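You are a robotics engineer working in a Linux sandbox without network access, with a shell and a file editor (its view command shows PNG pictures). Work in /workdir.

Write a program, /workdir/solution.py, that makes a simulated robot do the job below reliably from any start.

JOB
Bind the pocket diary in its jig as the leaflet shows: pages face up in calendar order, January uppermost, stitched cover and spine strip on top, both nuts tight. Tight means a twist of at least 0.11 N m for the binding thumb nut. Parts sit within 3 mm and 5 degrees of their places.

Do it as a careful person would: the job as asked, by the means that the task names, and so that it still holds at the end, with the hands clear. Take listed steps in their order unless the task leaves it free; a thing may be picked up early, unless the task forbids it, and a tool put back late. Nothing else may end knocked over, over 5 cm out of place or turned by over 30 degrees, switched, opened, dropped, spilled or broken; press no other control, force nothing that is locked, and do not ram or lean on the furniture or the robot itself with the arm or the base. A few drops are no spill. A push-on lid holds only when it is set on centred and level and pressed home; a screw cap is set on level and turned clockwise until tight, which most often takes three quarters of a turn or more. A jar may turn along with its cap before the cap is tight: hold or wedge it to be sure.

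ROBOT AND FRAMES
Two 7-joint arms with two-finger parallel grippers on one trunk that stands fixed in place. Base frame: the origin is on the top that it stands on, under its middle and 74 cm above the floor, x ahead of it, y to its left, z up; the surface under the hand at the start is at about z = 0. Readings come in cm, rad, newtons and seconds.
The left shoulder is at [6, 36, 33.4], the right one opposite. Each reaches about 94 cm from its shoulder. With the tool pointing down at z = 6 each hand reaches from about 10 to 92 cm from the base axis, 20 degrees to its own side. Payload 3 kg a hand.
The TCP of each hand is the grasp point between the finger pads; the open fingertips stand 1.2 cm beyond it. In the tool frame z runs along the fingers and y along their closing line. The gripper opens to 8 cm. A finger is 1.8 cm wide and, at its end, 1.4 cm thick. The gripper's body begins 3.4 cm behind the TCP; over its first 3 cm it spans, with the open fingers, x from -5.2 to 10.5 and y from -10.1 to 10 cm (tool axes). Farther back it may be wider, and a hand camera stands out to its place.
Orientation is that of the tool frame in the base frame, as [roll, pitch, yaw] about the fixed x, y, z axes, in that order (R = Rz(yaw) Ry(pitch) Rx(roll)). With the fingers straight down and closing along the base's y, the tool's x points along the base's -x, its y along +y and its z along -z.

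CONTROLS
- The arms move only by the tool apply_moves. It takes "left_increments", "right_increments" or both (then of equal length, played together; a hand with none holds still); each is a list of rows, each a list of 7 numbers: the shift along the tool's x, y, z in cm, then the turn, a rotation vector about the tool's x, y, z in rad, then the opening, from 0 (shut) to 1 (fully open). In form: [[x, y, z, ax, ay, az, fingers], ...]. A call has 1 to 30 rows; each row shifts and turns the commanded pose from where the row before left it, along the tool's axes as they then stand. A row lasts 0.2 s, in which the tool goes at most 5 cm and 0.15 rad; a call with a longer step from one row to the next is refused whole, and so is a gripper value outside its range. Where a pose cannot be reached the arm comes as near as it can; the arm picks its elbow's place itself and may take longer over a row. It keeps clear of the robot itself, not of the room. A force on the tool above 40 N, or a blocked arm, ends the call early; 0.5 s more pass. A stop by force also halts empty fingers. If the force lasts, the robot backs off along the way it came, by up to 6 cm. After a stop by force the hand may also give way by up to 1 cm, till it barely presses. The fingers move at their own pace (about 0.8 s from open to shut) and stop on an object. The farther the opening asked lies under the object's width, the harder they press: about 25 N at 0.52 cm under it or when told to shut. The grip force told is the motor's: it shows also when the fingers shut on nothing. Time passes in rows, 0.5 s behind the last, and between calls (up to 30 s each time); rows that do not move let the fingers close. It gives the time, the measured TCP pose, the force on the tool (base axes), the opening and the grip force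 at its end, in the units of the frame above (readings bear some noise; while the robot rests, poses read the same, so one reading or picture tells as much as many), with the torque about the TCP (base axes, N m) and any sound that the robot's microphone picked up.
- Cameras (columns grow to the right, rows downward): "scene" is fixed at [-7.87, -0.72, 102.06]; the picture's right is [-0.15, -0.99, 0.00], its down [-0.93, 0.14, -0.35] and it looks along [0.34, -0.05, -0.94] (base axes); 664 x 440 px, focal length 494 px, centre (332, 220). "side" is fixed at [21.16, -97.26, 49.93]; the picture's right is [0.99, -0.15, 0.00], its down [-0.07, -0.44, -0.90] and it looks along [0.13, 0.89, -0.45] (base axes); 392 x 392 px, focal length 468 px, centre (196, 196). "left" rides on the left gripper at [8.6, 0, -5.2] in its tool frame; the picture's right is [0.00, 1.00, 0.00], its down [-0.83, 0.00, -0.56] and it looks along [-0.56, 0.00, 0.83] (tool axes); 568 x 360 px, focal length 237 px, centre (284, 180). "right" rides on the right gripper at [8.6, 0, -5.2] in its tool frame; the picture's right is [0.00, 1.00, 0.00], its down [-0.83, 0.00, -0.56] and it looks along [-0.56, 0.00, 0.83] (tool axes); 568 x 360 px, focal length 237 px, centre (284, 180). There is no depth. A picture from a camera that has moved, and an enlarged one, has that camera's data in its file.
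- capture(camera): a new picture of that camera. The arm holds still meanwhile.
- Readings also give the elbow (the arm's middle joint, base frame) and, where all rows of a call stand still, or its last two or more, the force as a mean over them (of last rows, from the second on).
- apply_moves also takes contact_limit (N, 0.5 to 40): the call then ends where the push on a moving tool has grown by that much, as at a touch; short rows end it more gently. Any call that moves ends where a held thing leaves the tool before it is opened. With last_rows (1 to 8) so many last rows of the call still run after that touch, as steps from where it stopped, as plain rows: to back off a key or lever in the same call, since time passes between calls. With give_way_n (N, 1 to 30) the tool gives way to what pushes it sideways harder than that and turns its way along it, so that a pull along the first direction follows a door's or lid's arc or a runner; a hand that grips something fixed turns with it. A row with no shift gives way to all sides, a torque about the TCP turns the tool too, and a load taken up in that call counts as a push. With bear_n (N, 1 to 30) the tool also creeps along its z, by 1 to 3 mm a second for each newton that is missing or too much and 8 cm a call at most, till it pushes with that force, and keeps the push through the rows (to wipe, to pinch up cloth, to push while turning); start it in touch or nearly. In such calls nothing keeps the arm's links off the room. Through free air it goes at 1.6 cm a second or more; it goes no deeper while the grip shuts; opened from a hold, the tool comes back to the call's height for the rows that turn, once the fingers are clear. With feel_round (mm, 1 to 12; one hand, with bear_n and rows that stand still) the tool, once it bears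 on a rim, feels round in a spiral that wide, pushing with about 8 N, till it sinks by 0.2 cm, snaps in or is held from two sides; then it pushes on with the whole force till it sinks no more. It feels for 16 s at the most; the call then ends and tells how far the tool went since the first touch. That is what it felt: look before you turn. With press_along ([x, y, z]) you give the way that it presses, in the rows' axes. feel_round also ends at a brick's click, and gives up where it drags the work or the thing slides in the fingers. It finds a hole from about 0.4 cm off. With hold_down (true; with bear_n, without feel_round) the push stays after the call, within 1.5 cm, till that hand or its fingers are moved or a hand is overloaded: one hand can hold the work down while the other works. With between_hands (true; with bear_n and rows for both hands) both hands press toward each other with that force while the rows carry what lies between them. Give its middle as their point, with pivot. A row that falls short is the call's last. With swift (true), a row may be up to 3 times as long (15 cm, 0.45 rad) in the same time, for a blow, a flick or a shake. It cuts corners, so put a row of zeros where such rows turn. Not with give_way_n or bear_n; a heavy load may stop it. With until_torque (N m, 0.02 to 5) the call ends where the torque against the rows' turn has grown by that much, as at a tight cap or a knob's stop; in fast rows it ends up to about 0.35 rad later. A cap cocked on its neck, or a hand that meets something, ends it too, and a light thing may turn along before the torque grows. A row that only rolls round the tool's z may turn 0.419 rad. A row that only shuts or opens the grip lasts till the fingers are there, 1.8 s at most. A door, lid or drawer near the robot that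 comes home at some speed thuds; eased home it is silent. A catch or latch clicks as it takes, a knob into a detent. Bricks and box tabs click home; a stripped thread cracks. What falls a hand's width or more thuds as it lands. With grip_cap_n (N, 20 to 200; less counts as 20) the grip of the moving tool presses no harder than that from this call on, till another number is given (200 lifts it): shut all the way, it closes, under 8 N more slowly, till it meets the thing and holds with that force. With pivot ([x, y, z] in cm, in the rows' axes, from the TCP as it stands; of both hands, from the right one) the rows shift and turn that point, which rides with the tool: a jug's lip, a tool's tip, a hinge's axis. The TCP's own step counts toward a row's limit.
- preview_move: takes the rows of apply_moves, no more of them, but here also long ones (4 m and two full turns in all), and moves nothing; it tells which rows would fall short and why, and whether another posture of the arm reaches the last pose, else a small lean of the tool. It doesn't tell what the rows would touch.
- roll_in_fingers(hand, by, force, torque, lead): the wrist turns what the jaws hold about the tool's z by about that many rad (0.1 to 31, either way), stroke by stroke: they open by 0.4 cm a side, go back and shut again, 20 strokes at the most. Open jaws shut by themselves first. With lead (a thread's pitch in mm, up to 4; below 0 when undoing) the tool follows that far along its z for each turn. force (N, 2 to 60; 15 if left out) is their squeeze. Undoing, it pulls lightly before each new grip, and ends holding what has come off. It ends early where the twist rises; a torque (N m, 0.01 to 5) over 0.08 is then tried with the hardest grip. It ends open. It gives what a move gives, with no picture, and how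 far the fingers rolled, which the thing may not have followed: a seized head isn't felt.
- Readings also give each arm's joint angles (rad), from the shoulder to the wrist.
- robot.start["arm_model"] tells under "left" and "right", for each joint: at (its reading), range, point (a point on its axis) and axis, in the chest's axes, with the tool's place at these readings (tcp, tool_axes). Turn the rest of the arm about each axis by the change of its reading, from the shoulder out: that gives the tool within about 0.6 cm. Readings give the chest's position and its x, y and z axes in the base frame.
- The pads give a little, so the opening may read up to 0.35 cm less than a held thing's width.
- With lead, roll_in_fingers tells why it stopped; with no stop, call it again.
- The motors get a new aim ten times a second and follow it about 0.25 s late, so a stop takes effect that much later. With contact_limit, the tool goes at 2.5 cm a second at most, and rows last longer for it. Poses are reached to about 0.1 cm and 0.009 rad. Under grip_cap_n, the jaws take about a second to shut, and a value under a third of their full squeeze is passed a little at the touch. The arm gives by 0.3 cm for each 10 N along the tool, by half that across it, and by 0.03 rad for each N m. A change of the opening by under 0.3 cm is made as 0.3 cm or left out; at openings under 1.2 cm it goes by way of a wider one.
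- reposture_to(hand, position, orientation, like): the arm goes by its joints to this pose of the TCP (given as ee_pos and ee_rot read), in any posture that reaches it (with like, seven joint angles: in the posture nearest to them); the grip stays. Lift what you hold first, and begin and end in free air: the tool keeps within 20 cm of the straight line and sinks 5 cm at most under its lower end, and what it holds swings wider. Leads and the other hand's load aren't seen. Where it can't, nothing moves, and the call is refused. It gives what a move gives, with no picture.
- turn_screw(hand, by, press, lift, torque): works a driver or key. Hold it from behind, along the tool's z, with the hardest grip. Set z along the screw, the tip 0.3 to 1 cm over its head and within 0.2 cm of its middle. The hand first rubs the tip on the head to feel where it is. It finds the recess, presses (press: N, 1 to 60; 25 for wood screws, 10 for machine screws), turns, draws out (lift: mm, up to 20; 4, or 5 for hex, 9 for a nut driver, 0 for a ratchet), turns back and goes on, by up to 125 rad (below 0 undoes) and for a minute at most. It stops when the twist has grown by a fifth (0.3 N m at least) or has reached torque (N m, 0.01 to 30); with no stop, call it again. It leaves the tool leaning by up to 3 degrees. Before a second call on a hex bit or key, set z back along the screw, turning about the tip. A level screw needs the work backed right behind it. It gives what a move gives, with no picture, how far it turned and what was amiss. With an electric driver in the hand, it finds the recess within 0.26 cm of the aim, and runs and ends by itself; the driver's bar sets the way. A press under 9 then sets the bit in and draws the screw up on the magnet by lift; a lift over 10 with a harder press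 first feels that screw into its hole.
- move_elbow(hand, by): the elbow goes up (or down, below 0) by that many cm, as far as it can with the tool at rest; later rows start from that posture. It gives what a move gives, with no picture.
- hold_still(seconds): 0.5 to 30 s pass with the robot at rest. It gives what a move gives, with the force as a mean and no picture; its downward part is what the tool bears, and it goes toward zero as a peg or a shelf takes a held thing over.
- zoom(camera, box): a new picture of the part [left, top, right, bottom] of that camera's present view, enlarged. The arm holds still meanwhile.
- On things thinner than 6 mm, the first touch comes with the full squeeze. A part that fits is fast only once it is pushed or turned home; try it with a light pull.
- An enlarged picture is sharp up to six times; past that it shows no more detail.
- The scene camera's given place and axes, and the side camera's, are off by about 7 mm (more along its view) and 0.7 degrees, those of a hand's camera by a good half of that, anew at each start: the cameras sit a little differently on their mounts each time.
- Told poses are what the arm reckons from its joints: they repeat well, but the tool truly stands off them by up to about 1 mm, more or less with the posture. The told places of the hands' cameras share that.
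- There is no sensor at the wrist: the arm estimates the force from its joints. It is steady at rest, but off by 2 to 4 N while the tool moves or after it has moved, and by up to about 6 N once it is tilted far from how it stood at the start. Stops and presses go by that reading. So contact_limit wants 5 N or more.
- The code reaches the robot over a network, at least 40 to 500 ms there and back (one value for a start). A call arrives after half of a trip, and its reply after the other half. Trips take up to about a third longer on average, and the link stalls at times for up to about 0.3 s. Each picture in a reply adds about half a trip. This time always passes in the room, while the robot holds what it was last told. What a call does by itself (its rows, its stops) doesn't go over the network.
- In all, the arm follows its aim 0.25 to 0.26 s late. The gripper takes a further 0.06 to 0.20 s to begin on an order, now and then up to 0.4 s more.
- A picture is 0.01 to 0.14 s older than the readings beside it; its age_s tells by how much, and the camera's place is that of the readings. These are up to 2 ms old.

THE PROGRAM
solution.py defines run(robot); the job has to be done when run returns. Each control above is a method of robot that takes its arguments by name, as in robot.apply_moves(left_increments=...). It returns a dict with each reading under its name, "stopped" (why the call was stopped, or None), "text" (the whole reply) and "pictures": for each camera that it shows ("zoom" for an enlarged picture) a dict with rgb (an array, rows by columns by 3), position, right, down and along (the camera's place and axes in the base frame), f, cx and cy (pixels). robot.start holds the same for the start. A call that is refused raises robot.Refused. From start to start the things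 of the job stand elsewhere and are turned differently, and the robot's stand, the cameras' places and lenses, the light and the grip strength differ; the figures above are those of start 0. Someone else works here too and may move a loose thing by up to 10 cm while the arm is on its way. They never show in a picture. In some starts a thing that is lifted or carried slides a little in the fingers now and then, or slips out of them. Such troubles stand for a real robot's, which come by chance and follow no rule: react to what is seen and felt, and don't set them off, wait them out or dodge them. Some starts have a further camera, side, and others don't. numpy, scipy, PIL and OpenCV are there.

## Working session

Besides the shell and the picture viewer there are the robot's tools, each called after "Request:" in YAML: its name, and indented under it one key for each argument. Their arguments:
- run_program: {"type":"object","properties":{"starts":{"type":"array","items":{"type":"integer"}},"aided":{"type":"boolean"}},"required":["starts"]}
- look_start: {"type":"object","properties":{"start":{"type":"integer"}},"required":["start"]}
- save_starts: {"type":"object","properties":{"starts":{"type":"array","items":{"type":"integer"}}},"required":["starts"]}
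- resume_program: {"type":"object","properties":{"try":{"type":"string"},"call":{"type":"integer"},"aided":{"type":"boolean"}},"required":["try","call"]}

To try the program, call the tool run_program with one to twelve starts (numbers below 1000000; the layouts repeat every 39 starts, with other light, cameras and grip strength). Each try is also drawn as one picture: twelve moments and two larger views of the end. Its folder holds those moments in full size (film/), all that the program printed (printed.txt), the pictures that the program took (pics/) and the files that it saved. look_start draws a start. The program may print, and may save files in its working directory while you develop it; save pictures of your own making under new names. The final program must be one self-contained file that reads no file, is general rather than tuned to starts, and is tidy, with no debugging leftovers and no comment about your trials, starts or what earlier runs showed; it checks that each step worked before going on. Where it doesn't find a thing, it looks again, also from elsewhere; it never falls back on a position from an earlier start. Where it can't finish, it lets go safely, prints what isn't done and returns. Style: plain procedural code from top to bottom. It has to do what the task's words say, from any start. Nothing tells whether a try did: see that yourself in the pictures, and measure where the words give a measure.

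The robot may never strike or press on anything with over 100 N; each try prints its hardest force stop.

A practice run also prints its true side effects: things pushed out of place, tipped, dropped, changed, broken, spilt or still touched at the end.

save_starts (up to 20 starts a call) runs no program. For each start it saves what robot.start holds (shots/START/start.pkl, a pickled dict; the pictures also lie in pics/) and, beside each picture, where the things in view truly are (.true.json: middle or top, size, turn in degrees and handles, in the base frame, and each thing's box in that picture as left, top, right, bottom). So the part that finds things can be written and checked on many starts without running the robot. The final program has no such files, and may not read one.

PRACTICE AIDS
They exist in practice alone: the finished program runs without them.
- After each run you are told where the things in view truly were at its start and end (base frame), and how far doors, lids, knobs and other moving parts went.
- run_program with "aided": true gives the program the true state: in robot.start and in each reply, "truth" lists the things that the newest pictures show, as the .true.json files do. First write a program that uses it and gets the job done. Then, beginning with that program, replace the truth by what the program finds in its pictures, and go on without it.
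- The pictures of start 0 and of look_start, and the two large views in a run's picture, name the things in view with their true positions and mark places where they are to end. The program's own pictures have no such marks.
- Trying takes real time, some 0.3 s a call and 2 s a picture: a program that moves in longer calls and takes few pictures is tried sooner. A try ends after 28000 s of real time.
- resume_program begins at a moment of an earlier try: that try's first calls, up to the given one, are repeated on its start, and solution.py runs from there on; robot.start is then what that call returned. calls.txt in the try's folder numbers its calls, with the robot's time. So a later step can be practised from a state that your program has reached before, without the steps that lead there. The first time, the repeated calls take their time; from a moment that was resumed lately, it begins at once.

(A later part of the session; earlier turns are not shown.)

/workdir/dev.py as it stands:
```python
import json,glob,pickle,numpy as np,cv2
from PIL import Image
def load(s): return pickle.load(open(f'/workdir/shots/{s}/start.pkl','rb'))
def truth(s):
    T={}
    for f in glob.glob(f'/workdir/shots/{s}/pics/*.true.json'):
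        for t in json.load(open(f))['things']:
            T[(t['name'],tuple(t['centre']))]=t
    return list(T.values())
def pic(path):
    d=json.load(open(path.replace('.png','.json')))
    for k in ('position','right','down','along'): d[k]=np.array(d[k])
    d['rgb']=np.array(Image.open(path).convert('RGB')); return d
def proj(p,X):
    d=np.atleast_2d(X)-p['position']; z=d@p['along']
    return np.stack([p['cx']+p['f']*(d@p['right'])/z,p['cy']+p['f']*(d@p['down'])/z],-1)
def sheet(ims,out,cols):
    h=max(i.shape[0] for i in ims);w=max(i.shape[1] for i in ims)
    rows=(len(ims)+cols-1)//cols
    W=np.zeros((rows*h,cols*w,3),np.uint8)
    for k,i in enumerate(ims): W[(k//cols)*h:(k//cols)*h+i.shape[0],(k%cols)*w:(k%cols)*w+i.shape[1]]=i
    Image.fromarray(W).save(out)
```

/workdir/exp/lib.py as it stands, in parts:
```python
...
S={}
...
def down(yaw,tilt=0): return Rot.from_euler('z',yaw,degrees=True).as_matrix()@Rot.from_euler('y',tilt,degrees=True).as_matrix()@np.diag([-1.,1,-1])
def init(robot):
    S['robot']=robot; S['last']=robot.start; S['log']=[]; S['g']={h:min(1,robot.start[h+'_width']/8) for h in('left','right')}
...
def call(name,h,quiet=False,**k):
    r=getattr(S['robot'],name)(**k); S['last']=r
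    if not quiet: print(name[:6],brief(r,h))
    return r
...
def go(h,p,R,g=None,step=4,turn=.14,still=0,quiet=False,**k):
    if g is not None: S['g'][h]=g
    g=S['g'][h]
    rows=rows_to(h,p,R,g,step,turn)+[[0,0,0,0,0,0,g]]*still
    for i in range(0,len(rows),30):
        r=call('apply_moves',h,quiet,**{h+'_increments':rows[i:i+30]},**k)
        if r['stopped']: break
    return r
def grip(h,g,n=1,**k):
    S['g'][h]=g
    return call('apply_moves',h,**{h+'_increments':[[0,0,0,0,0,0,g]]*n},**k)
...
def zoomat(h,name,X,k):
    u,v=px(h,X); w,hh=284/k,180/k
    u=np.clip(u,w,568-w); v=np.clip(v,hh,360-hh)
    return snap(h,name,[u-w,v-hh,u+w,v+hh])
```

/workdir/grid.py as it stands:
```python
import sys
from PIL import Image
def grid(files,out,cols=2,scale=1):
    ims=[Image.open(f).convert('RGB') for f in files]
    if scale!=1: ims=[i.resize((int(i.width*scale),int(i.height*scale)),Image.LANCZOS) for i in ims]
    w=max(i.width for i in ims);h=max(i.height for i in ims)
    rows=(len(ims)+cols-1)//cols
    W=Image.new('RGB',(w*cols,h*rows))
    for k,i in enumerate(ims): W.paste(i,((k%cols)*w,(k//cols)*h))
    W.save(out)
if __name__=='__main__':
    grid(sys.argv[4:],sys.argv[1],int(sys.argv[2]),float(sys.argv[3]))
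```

Request:
resume_program:
  try: "012_start0"
  call: 295
  aided: true

```text
start 0: the program ran to its end; ended at 621 s after 14 calls; force stops 0; side effects: hw nut0 is still touched; picture: runs/013_start0/film.png
truly, at the start (base frame, cm): back cover middle [37.4, 14.1, 4.1], turned -80.0 degrees; purple page block middle [22.3, -26.4, 2.2], turned -89.0 degrees; orange page block middle [22.2, 20.5, 2.2], turned -80.0 degrees; blue page block middle [35.9, -17.2, 2.2], turned -89.0 degrees; yellow page block middle [23.9, 11.6, 2.2], turned -80.0 degrees; green page block middle [36.1, -26.2, 2.2], turned -89.0 degrees; pink page block middle [35.8, 23.0, 2.2], turned -80.0 degrees; stitched front cover middle [22.1, -17.4, 2.2], turned -89.0 degrees; spine strip middle [37.3, -37.5, 1.8], turned -97.0 degrees; binding thumb nut middle [47.4, -21.9, 0.6], turned -172.0 degrees; binding thumb nut middle [38.3, -49.5, 0.6], turned -27.0 degrees; strip rest middle [32.3, -36.9, 0.8], turned -97.0 degrees; leaflet middle [63.0, -0.4, 13.3], turned -98.0 degrees; gathering board middle [29.1, -21.8, 1.0], turned -89.0 degrees; cotton reel middle [67.6, -55.0, 2.8], turned -90.0 degrees; cotton reel middle [62.6, -62.0, 2.8], turned -90.0 degrees
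truly, at the end (base frame, cm): back cover middle [31.6, -5.0, 4.7], turned -90.0 degrees; purple page block middle [31.7, -5.0, 5.4], turned -90.0 degrees; orange page block middle [31.7, -4.9, 3.1], turned -90.0 degrees; blue page block middle [31.7, -4.9, 3.5], turned -90.0 degrees; yellow page block middle [31.6, -4.9, 3.9], turned -90.0 degrees; green page block middle [31.7, -4.9, 4.3], turned -90.0 degrees; pink page block middle [31.6, -4.9, 4.7], turned -90.0 degrees; stitched front cover middle [31.6, -5.0, 5.0], turned -90.0 degrees; spine strip middle [31.6, -3.1, 5.8], turned -90.0 degrees; binding thumb nut middle [28.3, -3.1, 6.6], turned 158.0 degrees; binding thumb nut middle [38.3, -49.5, 0.6], turned -27.0 degrees; gathering board middle [29.1, -21.8, 1.0], turned -89.0 degrees; gathering board middle [29.8, 17.2, 1.0], turned -80.0 degrees; leaflet middle [63.0, -0.4, 13.3], turned -98.0 degrees; strip rest middle [32.3, -36.9, 0.8], turned -97.0 degrees
roll_i t=568.8 right p=[28.33 -3.14  7.4 ] e=[0.84 0.4  0.61] F=[-0.6, -1.0, 0.8] T=[0.16, -0.12, 0.07] w=2.81 gf=0.0 ['fingers rolled: 6.283', 'strokes: 3'] 
{'stopped': None, 'clock': 568.8, 'fingers rolled': 6.283, 'strokes': 3}
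      binding thumb nut [28.3, -3.1, 6.7] -163.0 0
roll_i t=598.3 right p=[28.34 -3.14  7.3 ] e=[1.01 0.46 0.32] F=[0.0, -1.0, -0.3] T=[-0.01, -0.07, -0.02] w=2.81 gf=0.2 ['fingers rolled: 6.283', 'strokes: 4'] 
{'stopped': None, 'clock': 598.3, 'fingers rolled': 6.283, 'strokes': 4}
      binding thumb nut [28.4, -3.1, 6.6] -164.0 0
roll_i t=612.4 right p=[28.3  -3.11  7.29] e=[ 0.89 -0.11 25.87] F=[0.0, -1.0, 1.1] T=[0.18, -0.03, -0.01] w=2.81 gf=0.0 ['fingers rolled: 0.471', 'strokes: 2', 'stopped: the twist at the wrist rose to the torque asked for'] the twist at the wrist rose to the torque asked for
{'stopped': 'the twist at the wrist rose to the torque asked for', 'clock': 612.4, 'fingers rolled': 0.471, 'strokes': 2}
      binding thumb nut [28.3, -3.1, 6.6] 164.0 0
apply_ t=614.1 right p=[28.3  -3.11  7.29] e=[ 0.89 -0.11 25.87] F=[0.1, -1.0, 1.3] T=[0.16, -0.03, 0.01] w=1.68 gf=25.5 [] 
apply_ t=616.2 right p=[28.31 -3.1   7.29] e=[ 0.84 -0.17 22.09] F=[-1.3, -0.8, 1.4] T=[0.01, -0.23, -0.07] w=1.68 gf=25.1 ['stopped in row 5 (right hand): the torque grew by the amount asked; the commanded pose is now the measured one'] stopped in row 5 (right hand): the torque grew by the amount asked; the commanded pose is now the measured one
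      binding thumb nut [28.3, -3.1, 6.6] 160.0 0
apply_ t=618.1 right p=[28.31 -3.09  7.29] e=[ 0.72 -0.17 20.89] F=[-0.3, 0.3, 0.9] T=[-0.25, -0.17, -0.08] w=1.68 gf=24.9 ['stopped in row 3 (right hand): the torque grew by the amount asked; the commanded pose is now the measured one'] stopped in row 3 (right hand): the torque grew by the amount asked; the commanded pose is now the measured one
      binding thumb nut [28.3, -3.1, 6.6] 159.0 0
apply_ t=620.0 right p=[28.3  -3.08  7.29] e=[ 0.61 -0.17 19.69] F=[-0.5, -0.2, 1.0] T=[-0.09, 0.04, -0.05] w=1.68 gf=24.7 ['stopped in row 3 (right hand): the torque grew by the amount asked; the commanded pose is now the measured one'] stopped in row 3 (right hand): the torque grew by the amount asked; the commanded pose is now the measured one
      binding thumb nut [28.3, -3.1, 6.6] 158.0 0
```

```bash
cd /workdir; tail -14 runs/013_start0/calls.txt | head -7; cat > exp/e8.py <<'E'
def run(robot):
    init(robot); h='right'
    S['last']=robot.hold_still(seconds=.5); S['g'][h]=.35
    call('apply_moves',h,right_increments=[[0,0,0,0,0,-.1,.35]]*7)
    grip(h,0)
    for i in range(26):
        r=call('apply_moves',h,True,right_increments=[[0,0,0,0,0,.025,0]]*2+[[0,0,0,0,0,0,0]]*2)
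        t=[(t['yaw'],t['centre'],) for t in (robot.capture(camera=h)['truth'] if i%2 else []) if 'nut' in t['name'] and t['centre'][2]>3]
        print(i,round(np.degrees(r['right_ee_rot'][2])%360-180,1),r['right_wrist_torque'],r['right_joint angles'][6],t,[l for l in r['text'].split('\n') if not l.startswith(('left_','right_','chest','clock'))])
E
cat exp/lib.py exp/e6a.py exp/e8.py > solution.py
```

```text
296 542.9 s hold_still
297 568.8 s roll_in_fingers
298 569.1 s capture
299 598.3 s roll_in_fingers
300 598.5 s capture
301 612.4 s roll_in_fingers
302 612.6 s capture
```

Request:
resume_program:
  try: "013_start0"
  call: 299
  aided: true

```text
start 0: the program ran to its end; ended at 650 s after 42 calls; force stops 0; side effects: hw nut0 is still touched; picture: runs/014_start0/film.png
truly, at the start (base frame, cm): back cover middle [37.4, 14.1, 4.1], turned -80.0 degrees; purple page block middle [22.3, -26.4, 2.2], turned -89.0 degrees; orange page block middle [22.2, 20.5, 2.2], turned -80.0 degrees; blue page block middle [35.9, -17.2, 2.2], turned -89.0 degrees; yellow page block middle [23.9, 11.6, 2.2], turned -80.0 degrees; green page block middle [36.1, -26.2, 2.2], turned -89.0 degrees; pink page block middle [35.8, 23.0, 2.2], turned -80.0 degrees; stitched front cover middle [22.1, -17.4, 2.2], turned -89.0 degrees; spine strip middle [37.3, -37.5, 1.8], turned -97.0 degrees; binding thumb nut middle [47.4, -21.9, 0.6], turned -172.0 degrees; binding thumb nut middle [38.3, -49.5, 0.6], turned -27.0 degrees; strip rest middle [32.3, -36.9, 0.8], turned -97.0 degrees; leaflet middle [63.0, -0.4, 13.3], turned -98.0 degrees; gathering board middle [29.1, -21.8, 1.0], turned -89.0 degrees; cotton reel middle [67.6, -55.0, 2.8],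 turned -90.0 degrees; cotton reel middle [62.6, -62.0, 2.8], turned -90.0 degrees
truly, at the end (base frame, cm): back cover middle [31.6, -5.1, 4.7], turned -90.0 degrees; purple page block middle [31.6, -5.1, 5.4], turned -90.0 degrees; orange page block middle [31.6, -5.0, 3.1], turned -90.0 degrees; blue page block middle [31.6, -5.0, 3.5], turned -90.0 degrees; yellow page block middle [31.6, -5.0, 3.9], turned -90.0 degrees; green page block middle [31.6, -5.0, 4.3], turned -90.0 degrees; pink page block middle [31.6, -5.0, 4.7], turned -90.0 degrees; stitched front cover middle [31.6, -5.1, 5.1], turned -90.0 degrees; spine strip middle [31.6, -3.2, 5.8], turned -90.0 degrees; binding thumb nut middle [28.3, -3.2, 6.6], turned 148.0 degrees; binding thumb nut middle [38.3, -49.5, 0.6], turned -27.0 degrees; gathering board middle [29.1, -21.8, 1.0], turned -89.0 degrees; gathering board middle [29.8, 17.2, 1.0], turned -80.0 degrees; leaflet middle [63.0, -0.4, 13.3], turned -98.0 degrees; strip rest middle [32.3, -36.9, 0.8], turned -97.0 degrees
7 [0.06, 0.02, 0.13] 0.438 [(-173.0, [28.3, -3.1, 6.6])] ["right joints allow a turn about the tool's z of: [2.269, -5.061]"]
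6 20.8 [-0.01, -0.16, -0.07] 0.489 [] ["right joints allow a turn about the tool's z of: [2.269, -5.061]"]
7 17.7 [-0.05, -0.24, -0.01] 0.525 [(-178.0, [28.3, -3.1, 6.6])] ["right joints allow a turn about the tool's z of: [2.269, -5.061]"]
8 15.0 [-0.07, -0.06, -0.07] 0.574 [] ["right joints allow a turn about the tool's z of: [2.094, -5.236]"]
9 12.0 [-0.08, -0.08, 0.06] 0.628 [(176.0, [28.3, -3.1, 6.6])] ["right joints allow a turn about the tool's z of: [2.094, -5.236]"]
10 9.3 [0.14, 0.05, 0.01] 0.663 [] ["right joints allow a turn about the tool's z of: [2.094, -5.236]"]
11 6.4 [-0.1, -0.12, 0.1] 0.717 [(172.0, [28.3, -3.1, 6.6])] ["right joints allow a turn about the tool's z of: [2.094, -5.236]"]
12 3.5 [0.1, 0.01, 0.06] 0.761 [] ["right joints allow a turn about the tool's z of: [1.92, -5.411]"]
13 0.7 [0.1, 0.04, 0.11] 0.808 [(167.0, [28.3, -3.1, 6.6])] ["right joints allow a turn about the tool's z of: [1.92, -5.411]"]
14 -2.4 [-0.03, 0.03, 0.06] 0.85 [] ["right joints allow a turn about the tool's z of: [1.92, -5.411]"]
15 -4.9 [0.03, 0.07, 0.05] 0.895 [(162.0, [28.3, -3.1, 6.6])] ["right joints allow a turn about the tool's z of: [1.745, -5.585]"]
16 -8.0 [0.05, 0.02, -0.07] 0.946 [] ["right joints allow a turn about the tool's z of: [1.745, -5.585]"]
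17 -10.7 [-0.08, -0.18, -0.11] 0.993 [(157.0, [28.3, -3.1, 6.6])] ["right joints allow a turn about the tool's z of: [1.745, -5.585]"]
18 -13.7 [-0.04, -0.23, -0.03] 1.047 [] ["right joints allow a turn about the tool's z of: [1.745, -5.585]"]
19 -16.4 [-0.06, 0.08, 0.11] 1.08 [(153.0, [28.3, -3.1, 6.6])] ["right joints allow a turn about the tool's z of: [1.571, -5.76]"]
20 -19.3 [0.06, -0.1, 0.13] 1.127 [] ["right joints allow a turn about the tool's z of: [1.571, -5.76]"]
21 -22.2 [0.04, 0.04, 0.09] 1.18 [(149.0, [28.3, -3.1, 6.6])] ["right joints allow a turn about the tool's z of: [1.571, -5.76]"]
22 -24.9 [-0.03, -0.15, 0.08] 1.22 [] ["right joints allow a turn about the tool's z of: [1.396, -5.934]"]
23 -28.0 [0.09, -0.12, 0.18] 1.276 [(148.0, [28.3, -3.1, 6.6])] ["right joints allow a turn about the tool's z of: [1.396, -5.934]"]
24 -30.6 [0.06, -0.15, 0.0] 1.306 [] ["right joints allow a turn about the tool's z of: [1.396, -5.934]"]
25 -33.8 [-0.03, 0.06, 0.08] 1.358 [(148.0, [28.3, -3.2, 6.6])] ["right joints allow a turn about the tool's z of: [1.396, -5.934]"]
```

```bash
cd /workdir; cut -c1-130 runs/014_start0/printed.txt | head -9; cat runs/013_start0/printed.txt | grep -n "roll_i" | cut -c1-100; ls runs/014_start0 runs/014_start0/pics | head -20
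```

```text
apply_ t=601.9 right p=[28.35 -3.17  7.26] e=[ 1.24 -0.11 40.71] F=[0.1, 0.2, 1.4] T=[-0.06, -0.01, -0.06] w=2.81 gf=0.1 [] 
apply_ t=603.1 right p=[28.35 -3.17  7.26] e=[ 1.18 -0.23 40.6 ] F=[0.1, 0.1, 1.4] T=[-0.05, 0.01, -0.04] w=1.71 gf=25.6 [] 
0 37.8 [-0.07, -0.16, -0.02] 0.194 [] ["right joints allow a turn about the tool's z of: [2.618, -4.712]"]
1 34.8 [-0.09, -0.28, 0.09] 0.246 [(-169.0, [28.3, -3.1, 6.6])] ["right joints allow a turn about the tool's z of: [2.618, -4.887]
2 32.2 [-0.03, -0.13, -0.03] 0.297 [] ["right joints allow a turn about the tool's z of: [2.443, -4.887]"]
3 29.2 [-0.05, -0.23, -0.16] 0.335 [(-170.0, [28.3, -3.1, 6.6])] ["right joints allow a turn about the tool's z of: [2.443, -4.887
4 26.4 [0.04, 0.02, 0.01] 0.387 [] ["right joints allow a turn about the tool's z of: [2.443, -4.887]"]
5 23.7 [0.06, 0.02, 0.13] 0.438 [(-173.0, [28.3, -3.1, 6.6])] ["right joints allow a turn about the tool's z of: [2.269, -5.061]"]
6 20.8 [-0.01, -0.16, -0.07] 0.489 [] ["right joints allow a turn about the tool's z of: [2.269, -5.061]"]
1:roll_i t=568.8 right p=[28.33 -3.14  7.4 ] e=[0.84 0.4  0.61] F=[-0.6, -1.0, 0.8] T=[0.16, -0.12, 
4:roll_i t=598.3 right p=[28.34 -3.14  7.3 ] e=[1.01 0.46 0.32] F=[0.0, -1.0, -0.3] T=[-0.01, -0.07,
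7:roll_i t=612.4 right p=[28.3  -3.11  7.29] e=[ 0.89 -0.11 25.87] F=[0.0, -1.0, 1.1] T=[0.18, -0.03
runs/014_start0:
calls.txt
film
film.png
pics
printed.txt
solution.py

runs/014_start0/pics:
357_right.json
357_right.png
360_right.json
360_right.png
363_right.json
363_right.png
366_right.json
366_right.png
369_right.json
369_right.png
372_right.json
```

```bash
cd /workdir; tail -1 runs/014_start0/calls.txt; cat > exp/e8.py <<'E'
def nut(robot):
    return [(t['yaw'],t['centre'],) for t in robot.capture(camera='right')['truth'] if 'nut' in t['name'] and t['centre'][2]>3]
def sweep(robot,g,d,n=25):
    T=[]
    for i in range(n):
        r=call('apply_moves','right',True,right_increments=[[0,0,0,0,0,d,g]]); T.append(r['right_wrist_torque'][2])
    print(g,d,'mean',np.mean(T).round(3),'sd',np.std(T).round(3),T,r['right_gripper_force'],nut(robot))
def run(robot):
    init(robot); h='right'
    S['last']=robot.hold_still(seconds=.5); S['g'][h]=0
    sweep(robot,0,.03)
    grip(h,.35); sweep(robot,.35,-.06); sweep(robot,.35,.03)
    for tq in(.2,.3):
        r=call('roll_in_fingers',h,hand=h,by=3,force=60,torque=tq); print(nut(robot))
E
cat exp/lib.py exp/e6a.py exp/e8.py > solution.py
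```

```text
341 649.6 s capture
```

Request:
resume_program:
  try: "014_start0"
  call: 340
  aided: true

```text
start 0: the program ran to its end; ended at 772 s after 84 calls; force stops 0; side effects: none; picture: runs/015_start0/film.png
truly, at the start (base frame, cm): back cover middle [37.4, 14.1, 4.1], turned -80.0 degrees; purple page block middle [22.3, -26.4, 2.2], turned -89.0 degrees; orange page block middle [22.2, 20.5, 2.2], turned -80.0 degrees; blue page block middle [35.9, -17.2, 2.2], turned -89.0 degrees; yellow page block middle [23.9, 11.6, 2.2], turned -80.0 degrees; green page block middle [36.1, -26.2, 2.2], turned -89.0 degrees; pink page block middle [35.8, 23.0, 2.2], turned -80.0 degrees; stitched front cover middle [22.1, -17.4, 2.2], turned -89.0 degrees; spine strip middle [37.3, -37.5, 1.8], turned -97.0 degrees; binding thumb nut middle [47.4, -21.9, 0.6], turned -172.0 degrees; binding thumb nut middle [38.3, -49.5, 0.6], turned -27.0 degrees; strip rest middle [32.3, -36.9, 0.8], turned -97.0 degrees; leaflet middle [63.0, -0.4, 13.3], turned -98.0 degrees; gathering board middle [29.1, -21.8, 1.0], turned -89.0 degrees; cotton reel middle [67.6, -55.0, 2.8], turned -90.0 degrees; cotton reel middle [62.6, -62.0, 2.8], turned -90.0 degrees
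truly, at the end (base frame, cm): back cover middle [31.6, -5.0, 4.7], turned -90.0 degrees; purple page block middle [31.7, -5.0, 5.4], turned -90.0 degrees; orange page block middle [31.7, -5.0, 3.1], turned -90.0 degrees; blue page block middle [31.7, -4.9, 3.5], turned -90.0 degrees; yellow page block middle [31.6, -4.9, 3.9], turned -90.0 degrees; green page block middle [31.7, -5.0, 4.3], turned -90.0 degrees; pink page block middle [31.6, -4.9, 4.7], turned -90.0 degrees; stitched front cover middle [31.6, -5.0, 5.0], turned -90.0 degrees; spine strip middle [31.6, -3.2, 5.8], turned -90.0 degrees; binding thumb nut middle [28.3, -3.1, 6.6], turned 142.0 degrees; binding thumb nut middle [38.3, -49.5, 0.6], turned -27.0 degrees; gathering board middle [29.1, -21.8, 1.0], turned -89.0 degrees; gathering board middle [29.8, 17.2, 1.0], turned -80.0 degrees; leaflet middle [63.0, -0.4, 13.3], turned -98.0 degrees; strip rest middle [32.3, -36.9, 0.8], turned -97.0 degrees
0 0.03 mean 0.077 sd 0.07 [0.09, 0.09, 0.08, 0.02, -0.02, 0.03, 0.04, 0.05, 0.2, 0.18, 0.12, 0.14, -0.04, 0.17, 0.2, 0.16, 0.04, 0.02, 0.01, 0.08, 0.09, 0.05, 0.14, 0.03, -0.04] 24.9 [(145.0, [28.3, -3.1, 6.6])]
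apply_ t=676.8 right p=[28.3  -3.1   7.26] e=[ 3.000e-02  1.200e+00 -7.692e+01] F=[0.0, -0.1, 1.4] T=[0.02, -0.1, -0.08] w=2.78 gf=0.1 [] 
0.35 -0.06 mean -0.011 sd 0.061 [0.11, -0.04, -0.08, 0.03, -0.05, -0.1, -0.05, 0.03, -0.03, -0.02, -0.02, 0.0, -0.08, 0.02, -0.08, 0.01, 0.07, -0.11, 0.01, -0.06, 0.04, 0.1, 0.0, 0.09, -0.07] 0.1 [(145.0, [28.3, -3.1, 6.6])]
0.35 0.03 mean -0.027 sd 0.072 [-0.08, -0.14, -0.09, -0.03, 0.06, 0.03, 0.02, -0.07, -0.09, -0.03, -0.09, -0.17, 0.02, -0.07, -0.01, 0.12, 0.06, -0.04, -0.06, -0.01, 0.08, 0.06, -0.02, -0.14, 0.01] 0.1 [(145.0, [28.3, -3.1, 6.6])]
roll_i t=744.2 right p=[28.39 -3.12  7.31] e=[ -0.38   1.2  -85.69] F=[-0.2, -0.5, 0.9] T=[0.08, -0.13, -0.04] w=2.81 gf=0.1 ['fingers rolled: 3.002', 'strokes: 2'] 
[(143.0, [28.3, -3.1, 6.6])]
roll_i t=771.8 right p=[28.35 -3.11  7.31] e=[ -0.09   1.43 -77.67] F=[0.9, -0.4, 1.4] T=[-0.16, -0.04, 0.08] w=2.78 gf=0.1 ['fingers rolled: 3.002', 'strokes: 3'] 
[(142.0, [28.3, -3.1, 6.6])]
```

```bash
cd /workdir; cat > exp/e8.py <<'E'
def nut(robot):
    return [(t['yaw'],t['centre'],) for t in robot.capture(camera='right')['truth'] if 'nut' in t['name'] and t['centre'][2]>3]
def run(robot):
    init(robot); h='right'
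    S['last']=robot.hold_still(seconds=.5); S['g'][h]=.35
    for tq in(.05,.08,.1,.11,.12,.13,.14,.15,.16,.17,.18,.19,.15,.13):
        r=call('roll_in_fingers',h,True,hand=h,by=2,force=25,torque=tq); print(tq,r['fingers rolled'],r['strokes'],(r['stopped'] or '')[:70],nut(robot),r['right_ee_pos'])
    zoomat(h,'z',[28.3,-3.1,6.6],4)
    grip(h,0); zoomat(h,'z2',[28.3,-3.1,6.6],4)
E
cat exp/lib.py exp/e6a.py exp/e8.py > solution.py
```

```text
(no output)
```

Request:
resume_program:
  try: "013_start0"
  call: 299
  aided: true

```text
start 0: the program ran to its end; ended at 817 s after 32 calls; force stops 0; side effects: hw nut0 is still touched; picture: runs/016_start0/film.png
truly, at the start (base frame, cm): back cover middle [37.4, 14.1, 4.1], turned -80.0 degrees; purple page block middle [22.3, -26.4, 2.2], turned -89.0 degrees; orange page block middle [22.2, 20.5, 2.2], turned -80.0 degrees; blue page block middle [35.9, -17.2, 2.2], turned -89.0 degrees; yellow page block middle [23.9, 11.6, 2.2], turned -80.0 degrees; green page block middle [36.1, -26.2, 2.2], turned -89.0 degrees; pink page block middle [35.8, 23.0, 2.2], turned -80.0 degrees; stitched front cover middle [22.1, -17.4, 2.2], turned -89.0 degrees; spine strip middle [37.3, -37.5, 1.8], turned -97.0 degrees; binding thumb nut middle [47.4, -21.9, 0.6], turned -172.0 degrees; binding thumb nut middle [38.3, -49.5, 0.6], turned -27.0 degrees; strip rest middle [32.3, -36.9, 0.8], turned -97.0 degrees; leaflet middle [63.0, -0.4, 13.3], turned -98.0 degrees; gathering board middle [29.1, -21.8, 1.0], turned -89.0 degrees; cotton reel middle [67.6, -55.0, 2.8], turned -90.0 degrees; cotton reel middle [62.6, -62.0, 2.8], turned -90.0 degrees
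truly, at the end (base frame, cm): back cover middle [31.6, -5.0, 4.7], turned -90.0 degrees; purple page block middle [31.6, -5.0, 5.4], turned -90.0 degrees; orange page block middle [31.6, -4.9, 3.1], turned -90.0 degrees; blue page block middle [31.6, -4.9, 3.5], turned -90.0 degrees; yellow page block middle [31.6, -4.9, 3.9], turned -90.0 degrees; green page block middle [31.6, -4.9, 4.3], turned -90.0 degrees; pink page block middle [31.6, -4.9, 4.7], turned -90.0 degrees; stitched front cover middle [31.6, -4.9, 5.0], turned -90.0 degrees; spine strip middle [31.6, -3.1, 5.8], turned -90.0 degrees; binding thumb nut middle [28.3, -3.1, 6.6], turned 24.0 degrees; binding thumb nut middle [38.3, -49.5, 0.6], turned -27.0 degrees; gathering board middle [29.1, -21.8, 1.0], turned -89.0 degrees; gathering board middle [29.8, 17.2, 1.0], turned -80.0 degrees; leaflet middle [63.0, -0.4, 13.3], turned -98.0 degrees; strip rest middle [32.3, -36.9, 0.8], turned -97.0 degrees
0.05 0.017 2 the twist at the wrist rose to the torque asked for [(-172.0, [28.3, -3.1, 6.6])] [28.34, -3.15, 7.27]
0.08 0.035 2 the twist at the wrist rose to the torque asked for [(-178.0, [28.3, -3.1, 6.6])] [28.31, -3.13, 7.26]
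0.1 0.157 2 the twist at the wrist rose to the torque asked for [(168.0, [28.3, -3.1, 6.6])] [28.31, -3.08, 7.24]
0.11 0.035 2 the twist at the wrist rose to the torque asked for [(162.0, [28.3, -3.1, 6.6])] [28.3, -3.07, 7.22]
0.12 0.035 2 the twist at the wrist rose to the torque asked for [(157.0, [28.3, -3.1, 6.6])] [28.26, -3.03, 7.2]
0.13 0.035 2 the twist at the wrist rose to the torque asked for [(150.0, [28.3, -3.1, 6.6])] [28.31, -3.05, 7.19]
0.14 0.035 2 the twist at the wrist rose to the torque asked for [(149.0, [28.3, -3.1, 6.6])] [28.3, -3.02, 7.22]
0.15 0.035 2 the twist at the wrist rose to the torque asked for [(137.0, [28.3, -3.1, 6.6])] [28.25, -3.01, 7.21]
0.16 1.1 3 the twist at the wrist rose to the torque asked for [(83.0, [28.3, -3.0, 6.6])] [28.22, -2.98, 7.17]
0.17 0.157 2 the twist at the wrist rose to the torque asked for [(98.0, [28.3, -3.1, 6.6])] [28.21, -2.97, 7.17]
0.18 0.14 2 the twist at the wrist rose to the torque asked for [(112.0, [28.3, -3.1, 6.6])] [28.23, -2.94, 7.17]
0.19 2.007 4  [(24.0, [28.3, -3.1, 6.6])] [28.18, -2.94, 7.3]
0.15 0.436 2 the twist at the wrist rose to the torque asked for [(24.0, [28.3, -3.1, 6.6])] [28.21, -3.06, 7.22]
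0.13 0.035 2 the twist at the wrist rose to the torque asked for [(24.0, [28.3, -3.1, 6.6])] [28.19, -3.07, 7.2]
apply_ t=816.9 right p=[28.19 -3.07  7.2 ] e=[-0.09 -0.4   4.62] F=[0.5, -0.4, 1.5] T=[-0.01, -0.04, -0.03] w=1.68 gf=24.5 []
```

```bash
cd /workdir; R=runs/016_start0; python grid.py view/a.png 2 1.4 $R/x_z.png $R/x_z2.png
```

```text
(no output)
```

View /workdir/view/a.png

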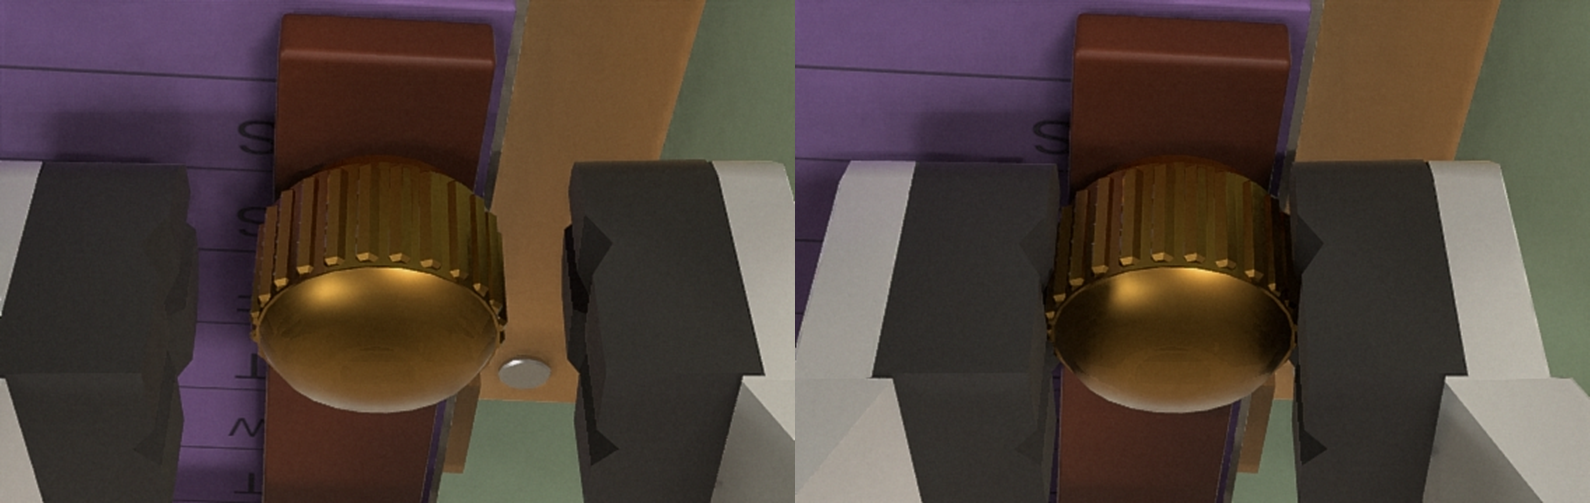

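```bash
cd /workdir; cat > exp/e8.py <<'E'
def nut(robot):
    return [(t['yaw'],t['centre'],) for t in robot.capture(camera='right')['truth'] if 'nut' in t['name'] and t['centre'][2]>3]
def rows(r): return call('apply_moves','right',True,right_increments=r)
def run(robot):
    init(robot); h='right'
    S['last']=robot.hold_still(seconds=.5); S['g'][h]=.35
    for k in range(12):
        z=7.35
        go(h,[28.32,-3.1,z],down(20),still=1,quiet=True); go(h,[28.32,-3.1,z],down(20),still=1,quiet=True)
        a=rows([[0,0,0,0,0,0,0]])
        b=rows([[0,0,0,0,0,.07,0]]*10)
        c=robot.hold_still(seconds=3)
        d=rows([[0,0,0,0,0,0,.35]])
        print(k,a['right_ee_pos'],a['right_width'],[x['right_wrist_torque'][2] for x in(a,b,c,d)],b['right_force'],d['right_force'],nut(robot))
E
cat exp/lib.py exp/e6a.py exp/e8.py > solution.py
```

```text
(no output)
```

Request:
resume_program:
  try: "013_start0"
  call: 299
  aided: true

```text
start 0: the program ran to its end; ended at 751 s after 85 calls; force stops 0; side effects: none; picture: runs/017_start0/film.png
truly, at the start (base frame, cm): back cover middle [37.4, 14.1, 4.1], turned -80.0 degrees; purple page block middle [22.3, -26.4, 2.2], turned -89.0 degrees; orange page block middle [22.2, 20.5, 2.2], turned -80.0 degrees; blue page block middle [35.9, -17.2, 2.2], turned -89.0 degrees; yellow page block middle [23.9, 11.6, 2.2], turned -80.0 degrees; green page block middle [36.1, -26.2, 2.2], turned -89.0 degrees; pink page block middle [35.8, 23.0, 2.2], turned -80.0 degrees; stitched front cover middle [22.1, -17.4, 2.2], turned -89.0 degrees; spine strip middle [37.3, -37.5, 1.8], turned -97.0 degrees; binding thumb nut middle [47.4, -21.9, 0.6], turned -172.0 degrees; binding thumb nut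 middle [38.3, -49.5, 0.6], turned -27.0 degrees; strip rest middle [32.3, -36.9, 0.8], turned -97.0 degrees; leaflet middle [63.0, -0.4, 13.3], turned -98.0 degrees; gathering board middle [29.1, -21.8, 1.0], turned -89.0 degrees; cotton reel middle [67.6, -55.0, 2.8], turned -90.0 degrees; cotton reel middle [62.6, -62.0, 2.8], turned -90.0 degrees
truly, at the end (base frame, cm): back cover middle [31.6, -5.0, 4.7], turned -90.0 degrees; purple page block middle [31.7, -5.0, 5.4], turned -91.0 degrees; orange page block middle [31.6, -5.0, 3.1], turned -90.0 degrees; blue page block middle [31.7, -4.9, 3.5], turned -90.0 degrees; yellow page block middle [31.6, -4.9, 3.9], turned -90.0 degrees; green page block middle [31.6, -5.0, 4.3], turned -91.0 degrees; pink page block middle [31.6, -4.9, 4.7], turned -90.0 degrees; stitched front cover middle [31.6, -5.0, 5.0], turned -90.0 degrees; spine strip middle [31.6, -3.2, 5.8], turned -91.0 degrees; binding thumb nut middle [28.3, -3.1, 6.6], turned 143.0 degrees; binding thumb nut middle [38.3, -49.5, 0.6], turned -27.0 degrees; gathering board middle [29.1, -21.8, 1.0], turned -89.0 degrees; gathering board middle [29.8, 17.2, 1.0], turned -80.0 degrees; leaflet middle [63.0, -0.4, 13.3], turned -98.0 degrees; strip rest middle [32.3, -36.9, 0.8], turned -97.0 degrees
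0 [28.38, -3.04, 7.36] 1.71 [0.08, -0.02, -0.07, -0.06] [-1.0, -1.0, 0.6] [-1.0, -0.8, 0.3] [(164.0, [28.3, -3.1, 6.6])]
1 [28.3, -3.08, 7.32] 1.71 [0.05, 0.18, 0.12, 0.04] [1.0, 0.8, 1.3] [0.2, -0.8, 0.5] [(149.0, [28.3, -3.1, 6.6])]
2 [28.38, -3.09, 7.44] 1.71 [0.04, 0.12, 0.01, -0.07] [-0.2, 1.5, 0.8] [-0.1, -1.0, 0.7] [(148.0, [28.3, -3.1, 6.6])]
3 [28.32, -3.1, 7.36] 1.71 [-0.05, 0.17, 0.08, 0.0] [-0.3, 1.0, 1.5] [-0.5, -1.0, 1.2] [(147.0, [28.3, -3.1, 6.6])]
4 [28.3, -3.05, 7.36] 1.71 [-0.16, 0.03, 0.03, -0.05] [-0.3, -0.4, 1.7] [-0.1, -0.5, 1.5] [(146.0, [28.3, -3.1, 6.6])]
5 [28.33, -3.06, 7.35] 1.71 [0.01, 0.04, -0.07, -0.11] [0.8, -1.6, 1.0] [0.8, -1.8, 0.9] [(145.0, [28.3, -3.1, 6.6])]
6 [28.32, -3.12, 7.32] 1.71 [0.04, -0.02, -0.07, -0.09] [-0.1, 0.5, 0.3] [0.6, 0.5, 0.4] [(145.0, [28.3, -3.1, 6.6])]
7 [28.28, -3.1, 7.35] 1.71 [-0.09, 0.06, 0.02, -0.03] [1.0, 0.0, 1.5] [0.9, -0.8, 1.3] [(145.0, [28.3, -3.1, 6.6])]
8 [28.34, -3.07, 7.35] 1.71 [-0.11, 0.04, 0.0, -0.02] [-0.8, -0.5, -0.3] [-0.8, -1.2, -0.2] [(144.0, [28.3, -3.1, 6.6])]
9 [28.32, -3.06, 7.33] 1.71 [0.05, -0.01, -0.05, -0.06] [-0.7, -0.7, 1.6] [-0.1, -0.9, 0.7] [(144.0, [28.3, -3.1, 6.6])]
10 [28.35, -3.13, 7.4] 1.71 [0.01, 0.09, 0.05, 0.0] [-0.4, -0.3, 1.0] [-0.3, -0.7, 0.6] [(143.0, [28.3, -3.1, 6.6])]
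11 [28.36, -3.13, 7.37] 1.71 [-0.11, 0.02, -0.02, -0.01] [0.6, -0.7, 1.4] [0.5, -0.7, 1.0] [(143.0, [28.3, -3.1, 6.6])]
```

```bash
cd /workdir; mkdir -p src; cat > /tmp/a.py <<'E'
from dev import *
from scipy.spatial.transform import Rotation as Rot
for s in range(0,12):
    st=load(s); out=[]
    for h in('left','right'):
        p=st['pictures'][h]; R=Rot.from_euler('xyz',st[h+'_ee_rot']).as_matrix()
        out+=[(R.T@(np.array(p['position'])-st[h+'_ee_pos'])).round(2),(R.T@p['along']).round(3),(R.T@p['right']).round(3),p['f']]
    print(s,*out,list(st['pictures']),st['pictures']['scene']['rgb'].shape,st['pictures']['left']['rgb'].shape)
E
PYTHONPATH=. python /tmp/a.py; ls runs/005_start0/*.pkl runs/004_start0/*.pkl | xargs -n1 basename | tr '\n' ' '; python grid.py view/a.png 3 1 runs/005_start0/x_jig[0-9]*.png
```

```text
x_back.pkl x_back2.pkl x_back2z.pkl x_backz.pkl x_jig.pkl x_jigh.pkl x_jigh2.pkl x_jigh2z.pkl x_jighz.pkl x_leaf.pkl x_leafhand.pkl x_leafhandA.pkl x_leafhandB.pkl x_nut.pkl x_nutz.pkl x_page.pkl x_pagez.pkl x_shut.pkl x_shutz.pkl x_side.pkl x_strip.pkl x_stripz.pkl x_fingerL.pkl x_jig0.pkl x_jig1.pkl x_jig10.pkl x_jig11.pkl x_jig12.pkl x_jig13.pkl x_jig2.pkl x_jig3.pkl x_jig4.pkl x_jig5.pkl x_jig6.pkl x_jig7.pkl x_jig8.pkl x_jig9.pkl x_jigz0.pkl x_jigz1.pkl x_jigz2.pkl x_jigz3.pkl x_jigz4.pkl x_jigz5.pkl x_jigz6.pkl x_jigz7.pkl x_jigz8.pkl x_jigz9.pkl x_post1.pkl x_post2.pkl x_post3.pkl x_post3w.pkl Traceback (most recent call last):
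  File "/tmp/a.py", line 1, in <module>
    from dev import *
  File "/workdir/dev.py", line 1, in <module>
    import json,glob,pickle,numpy as np,cv2
ModuleNotFoundError: No module named 'cv2'
```

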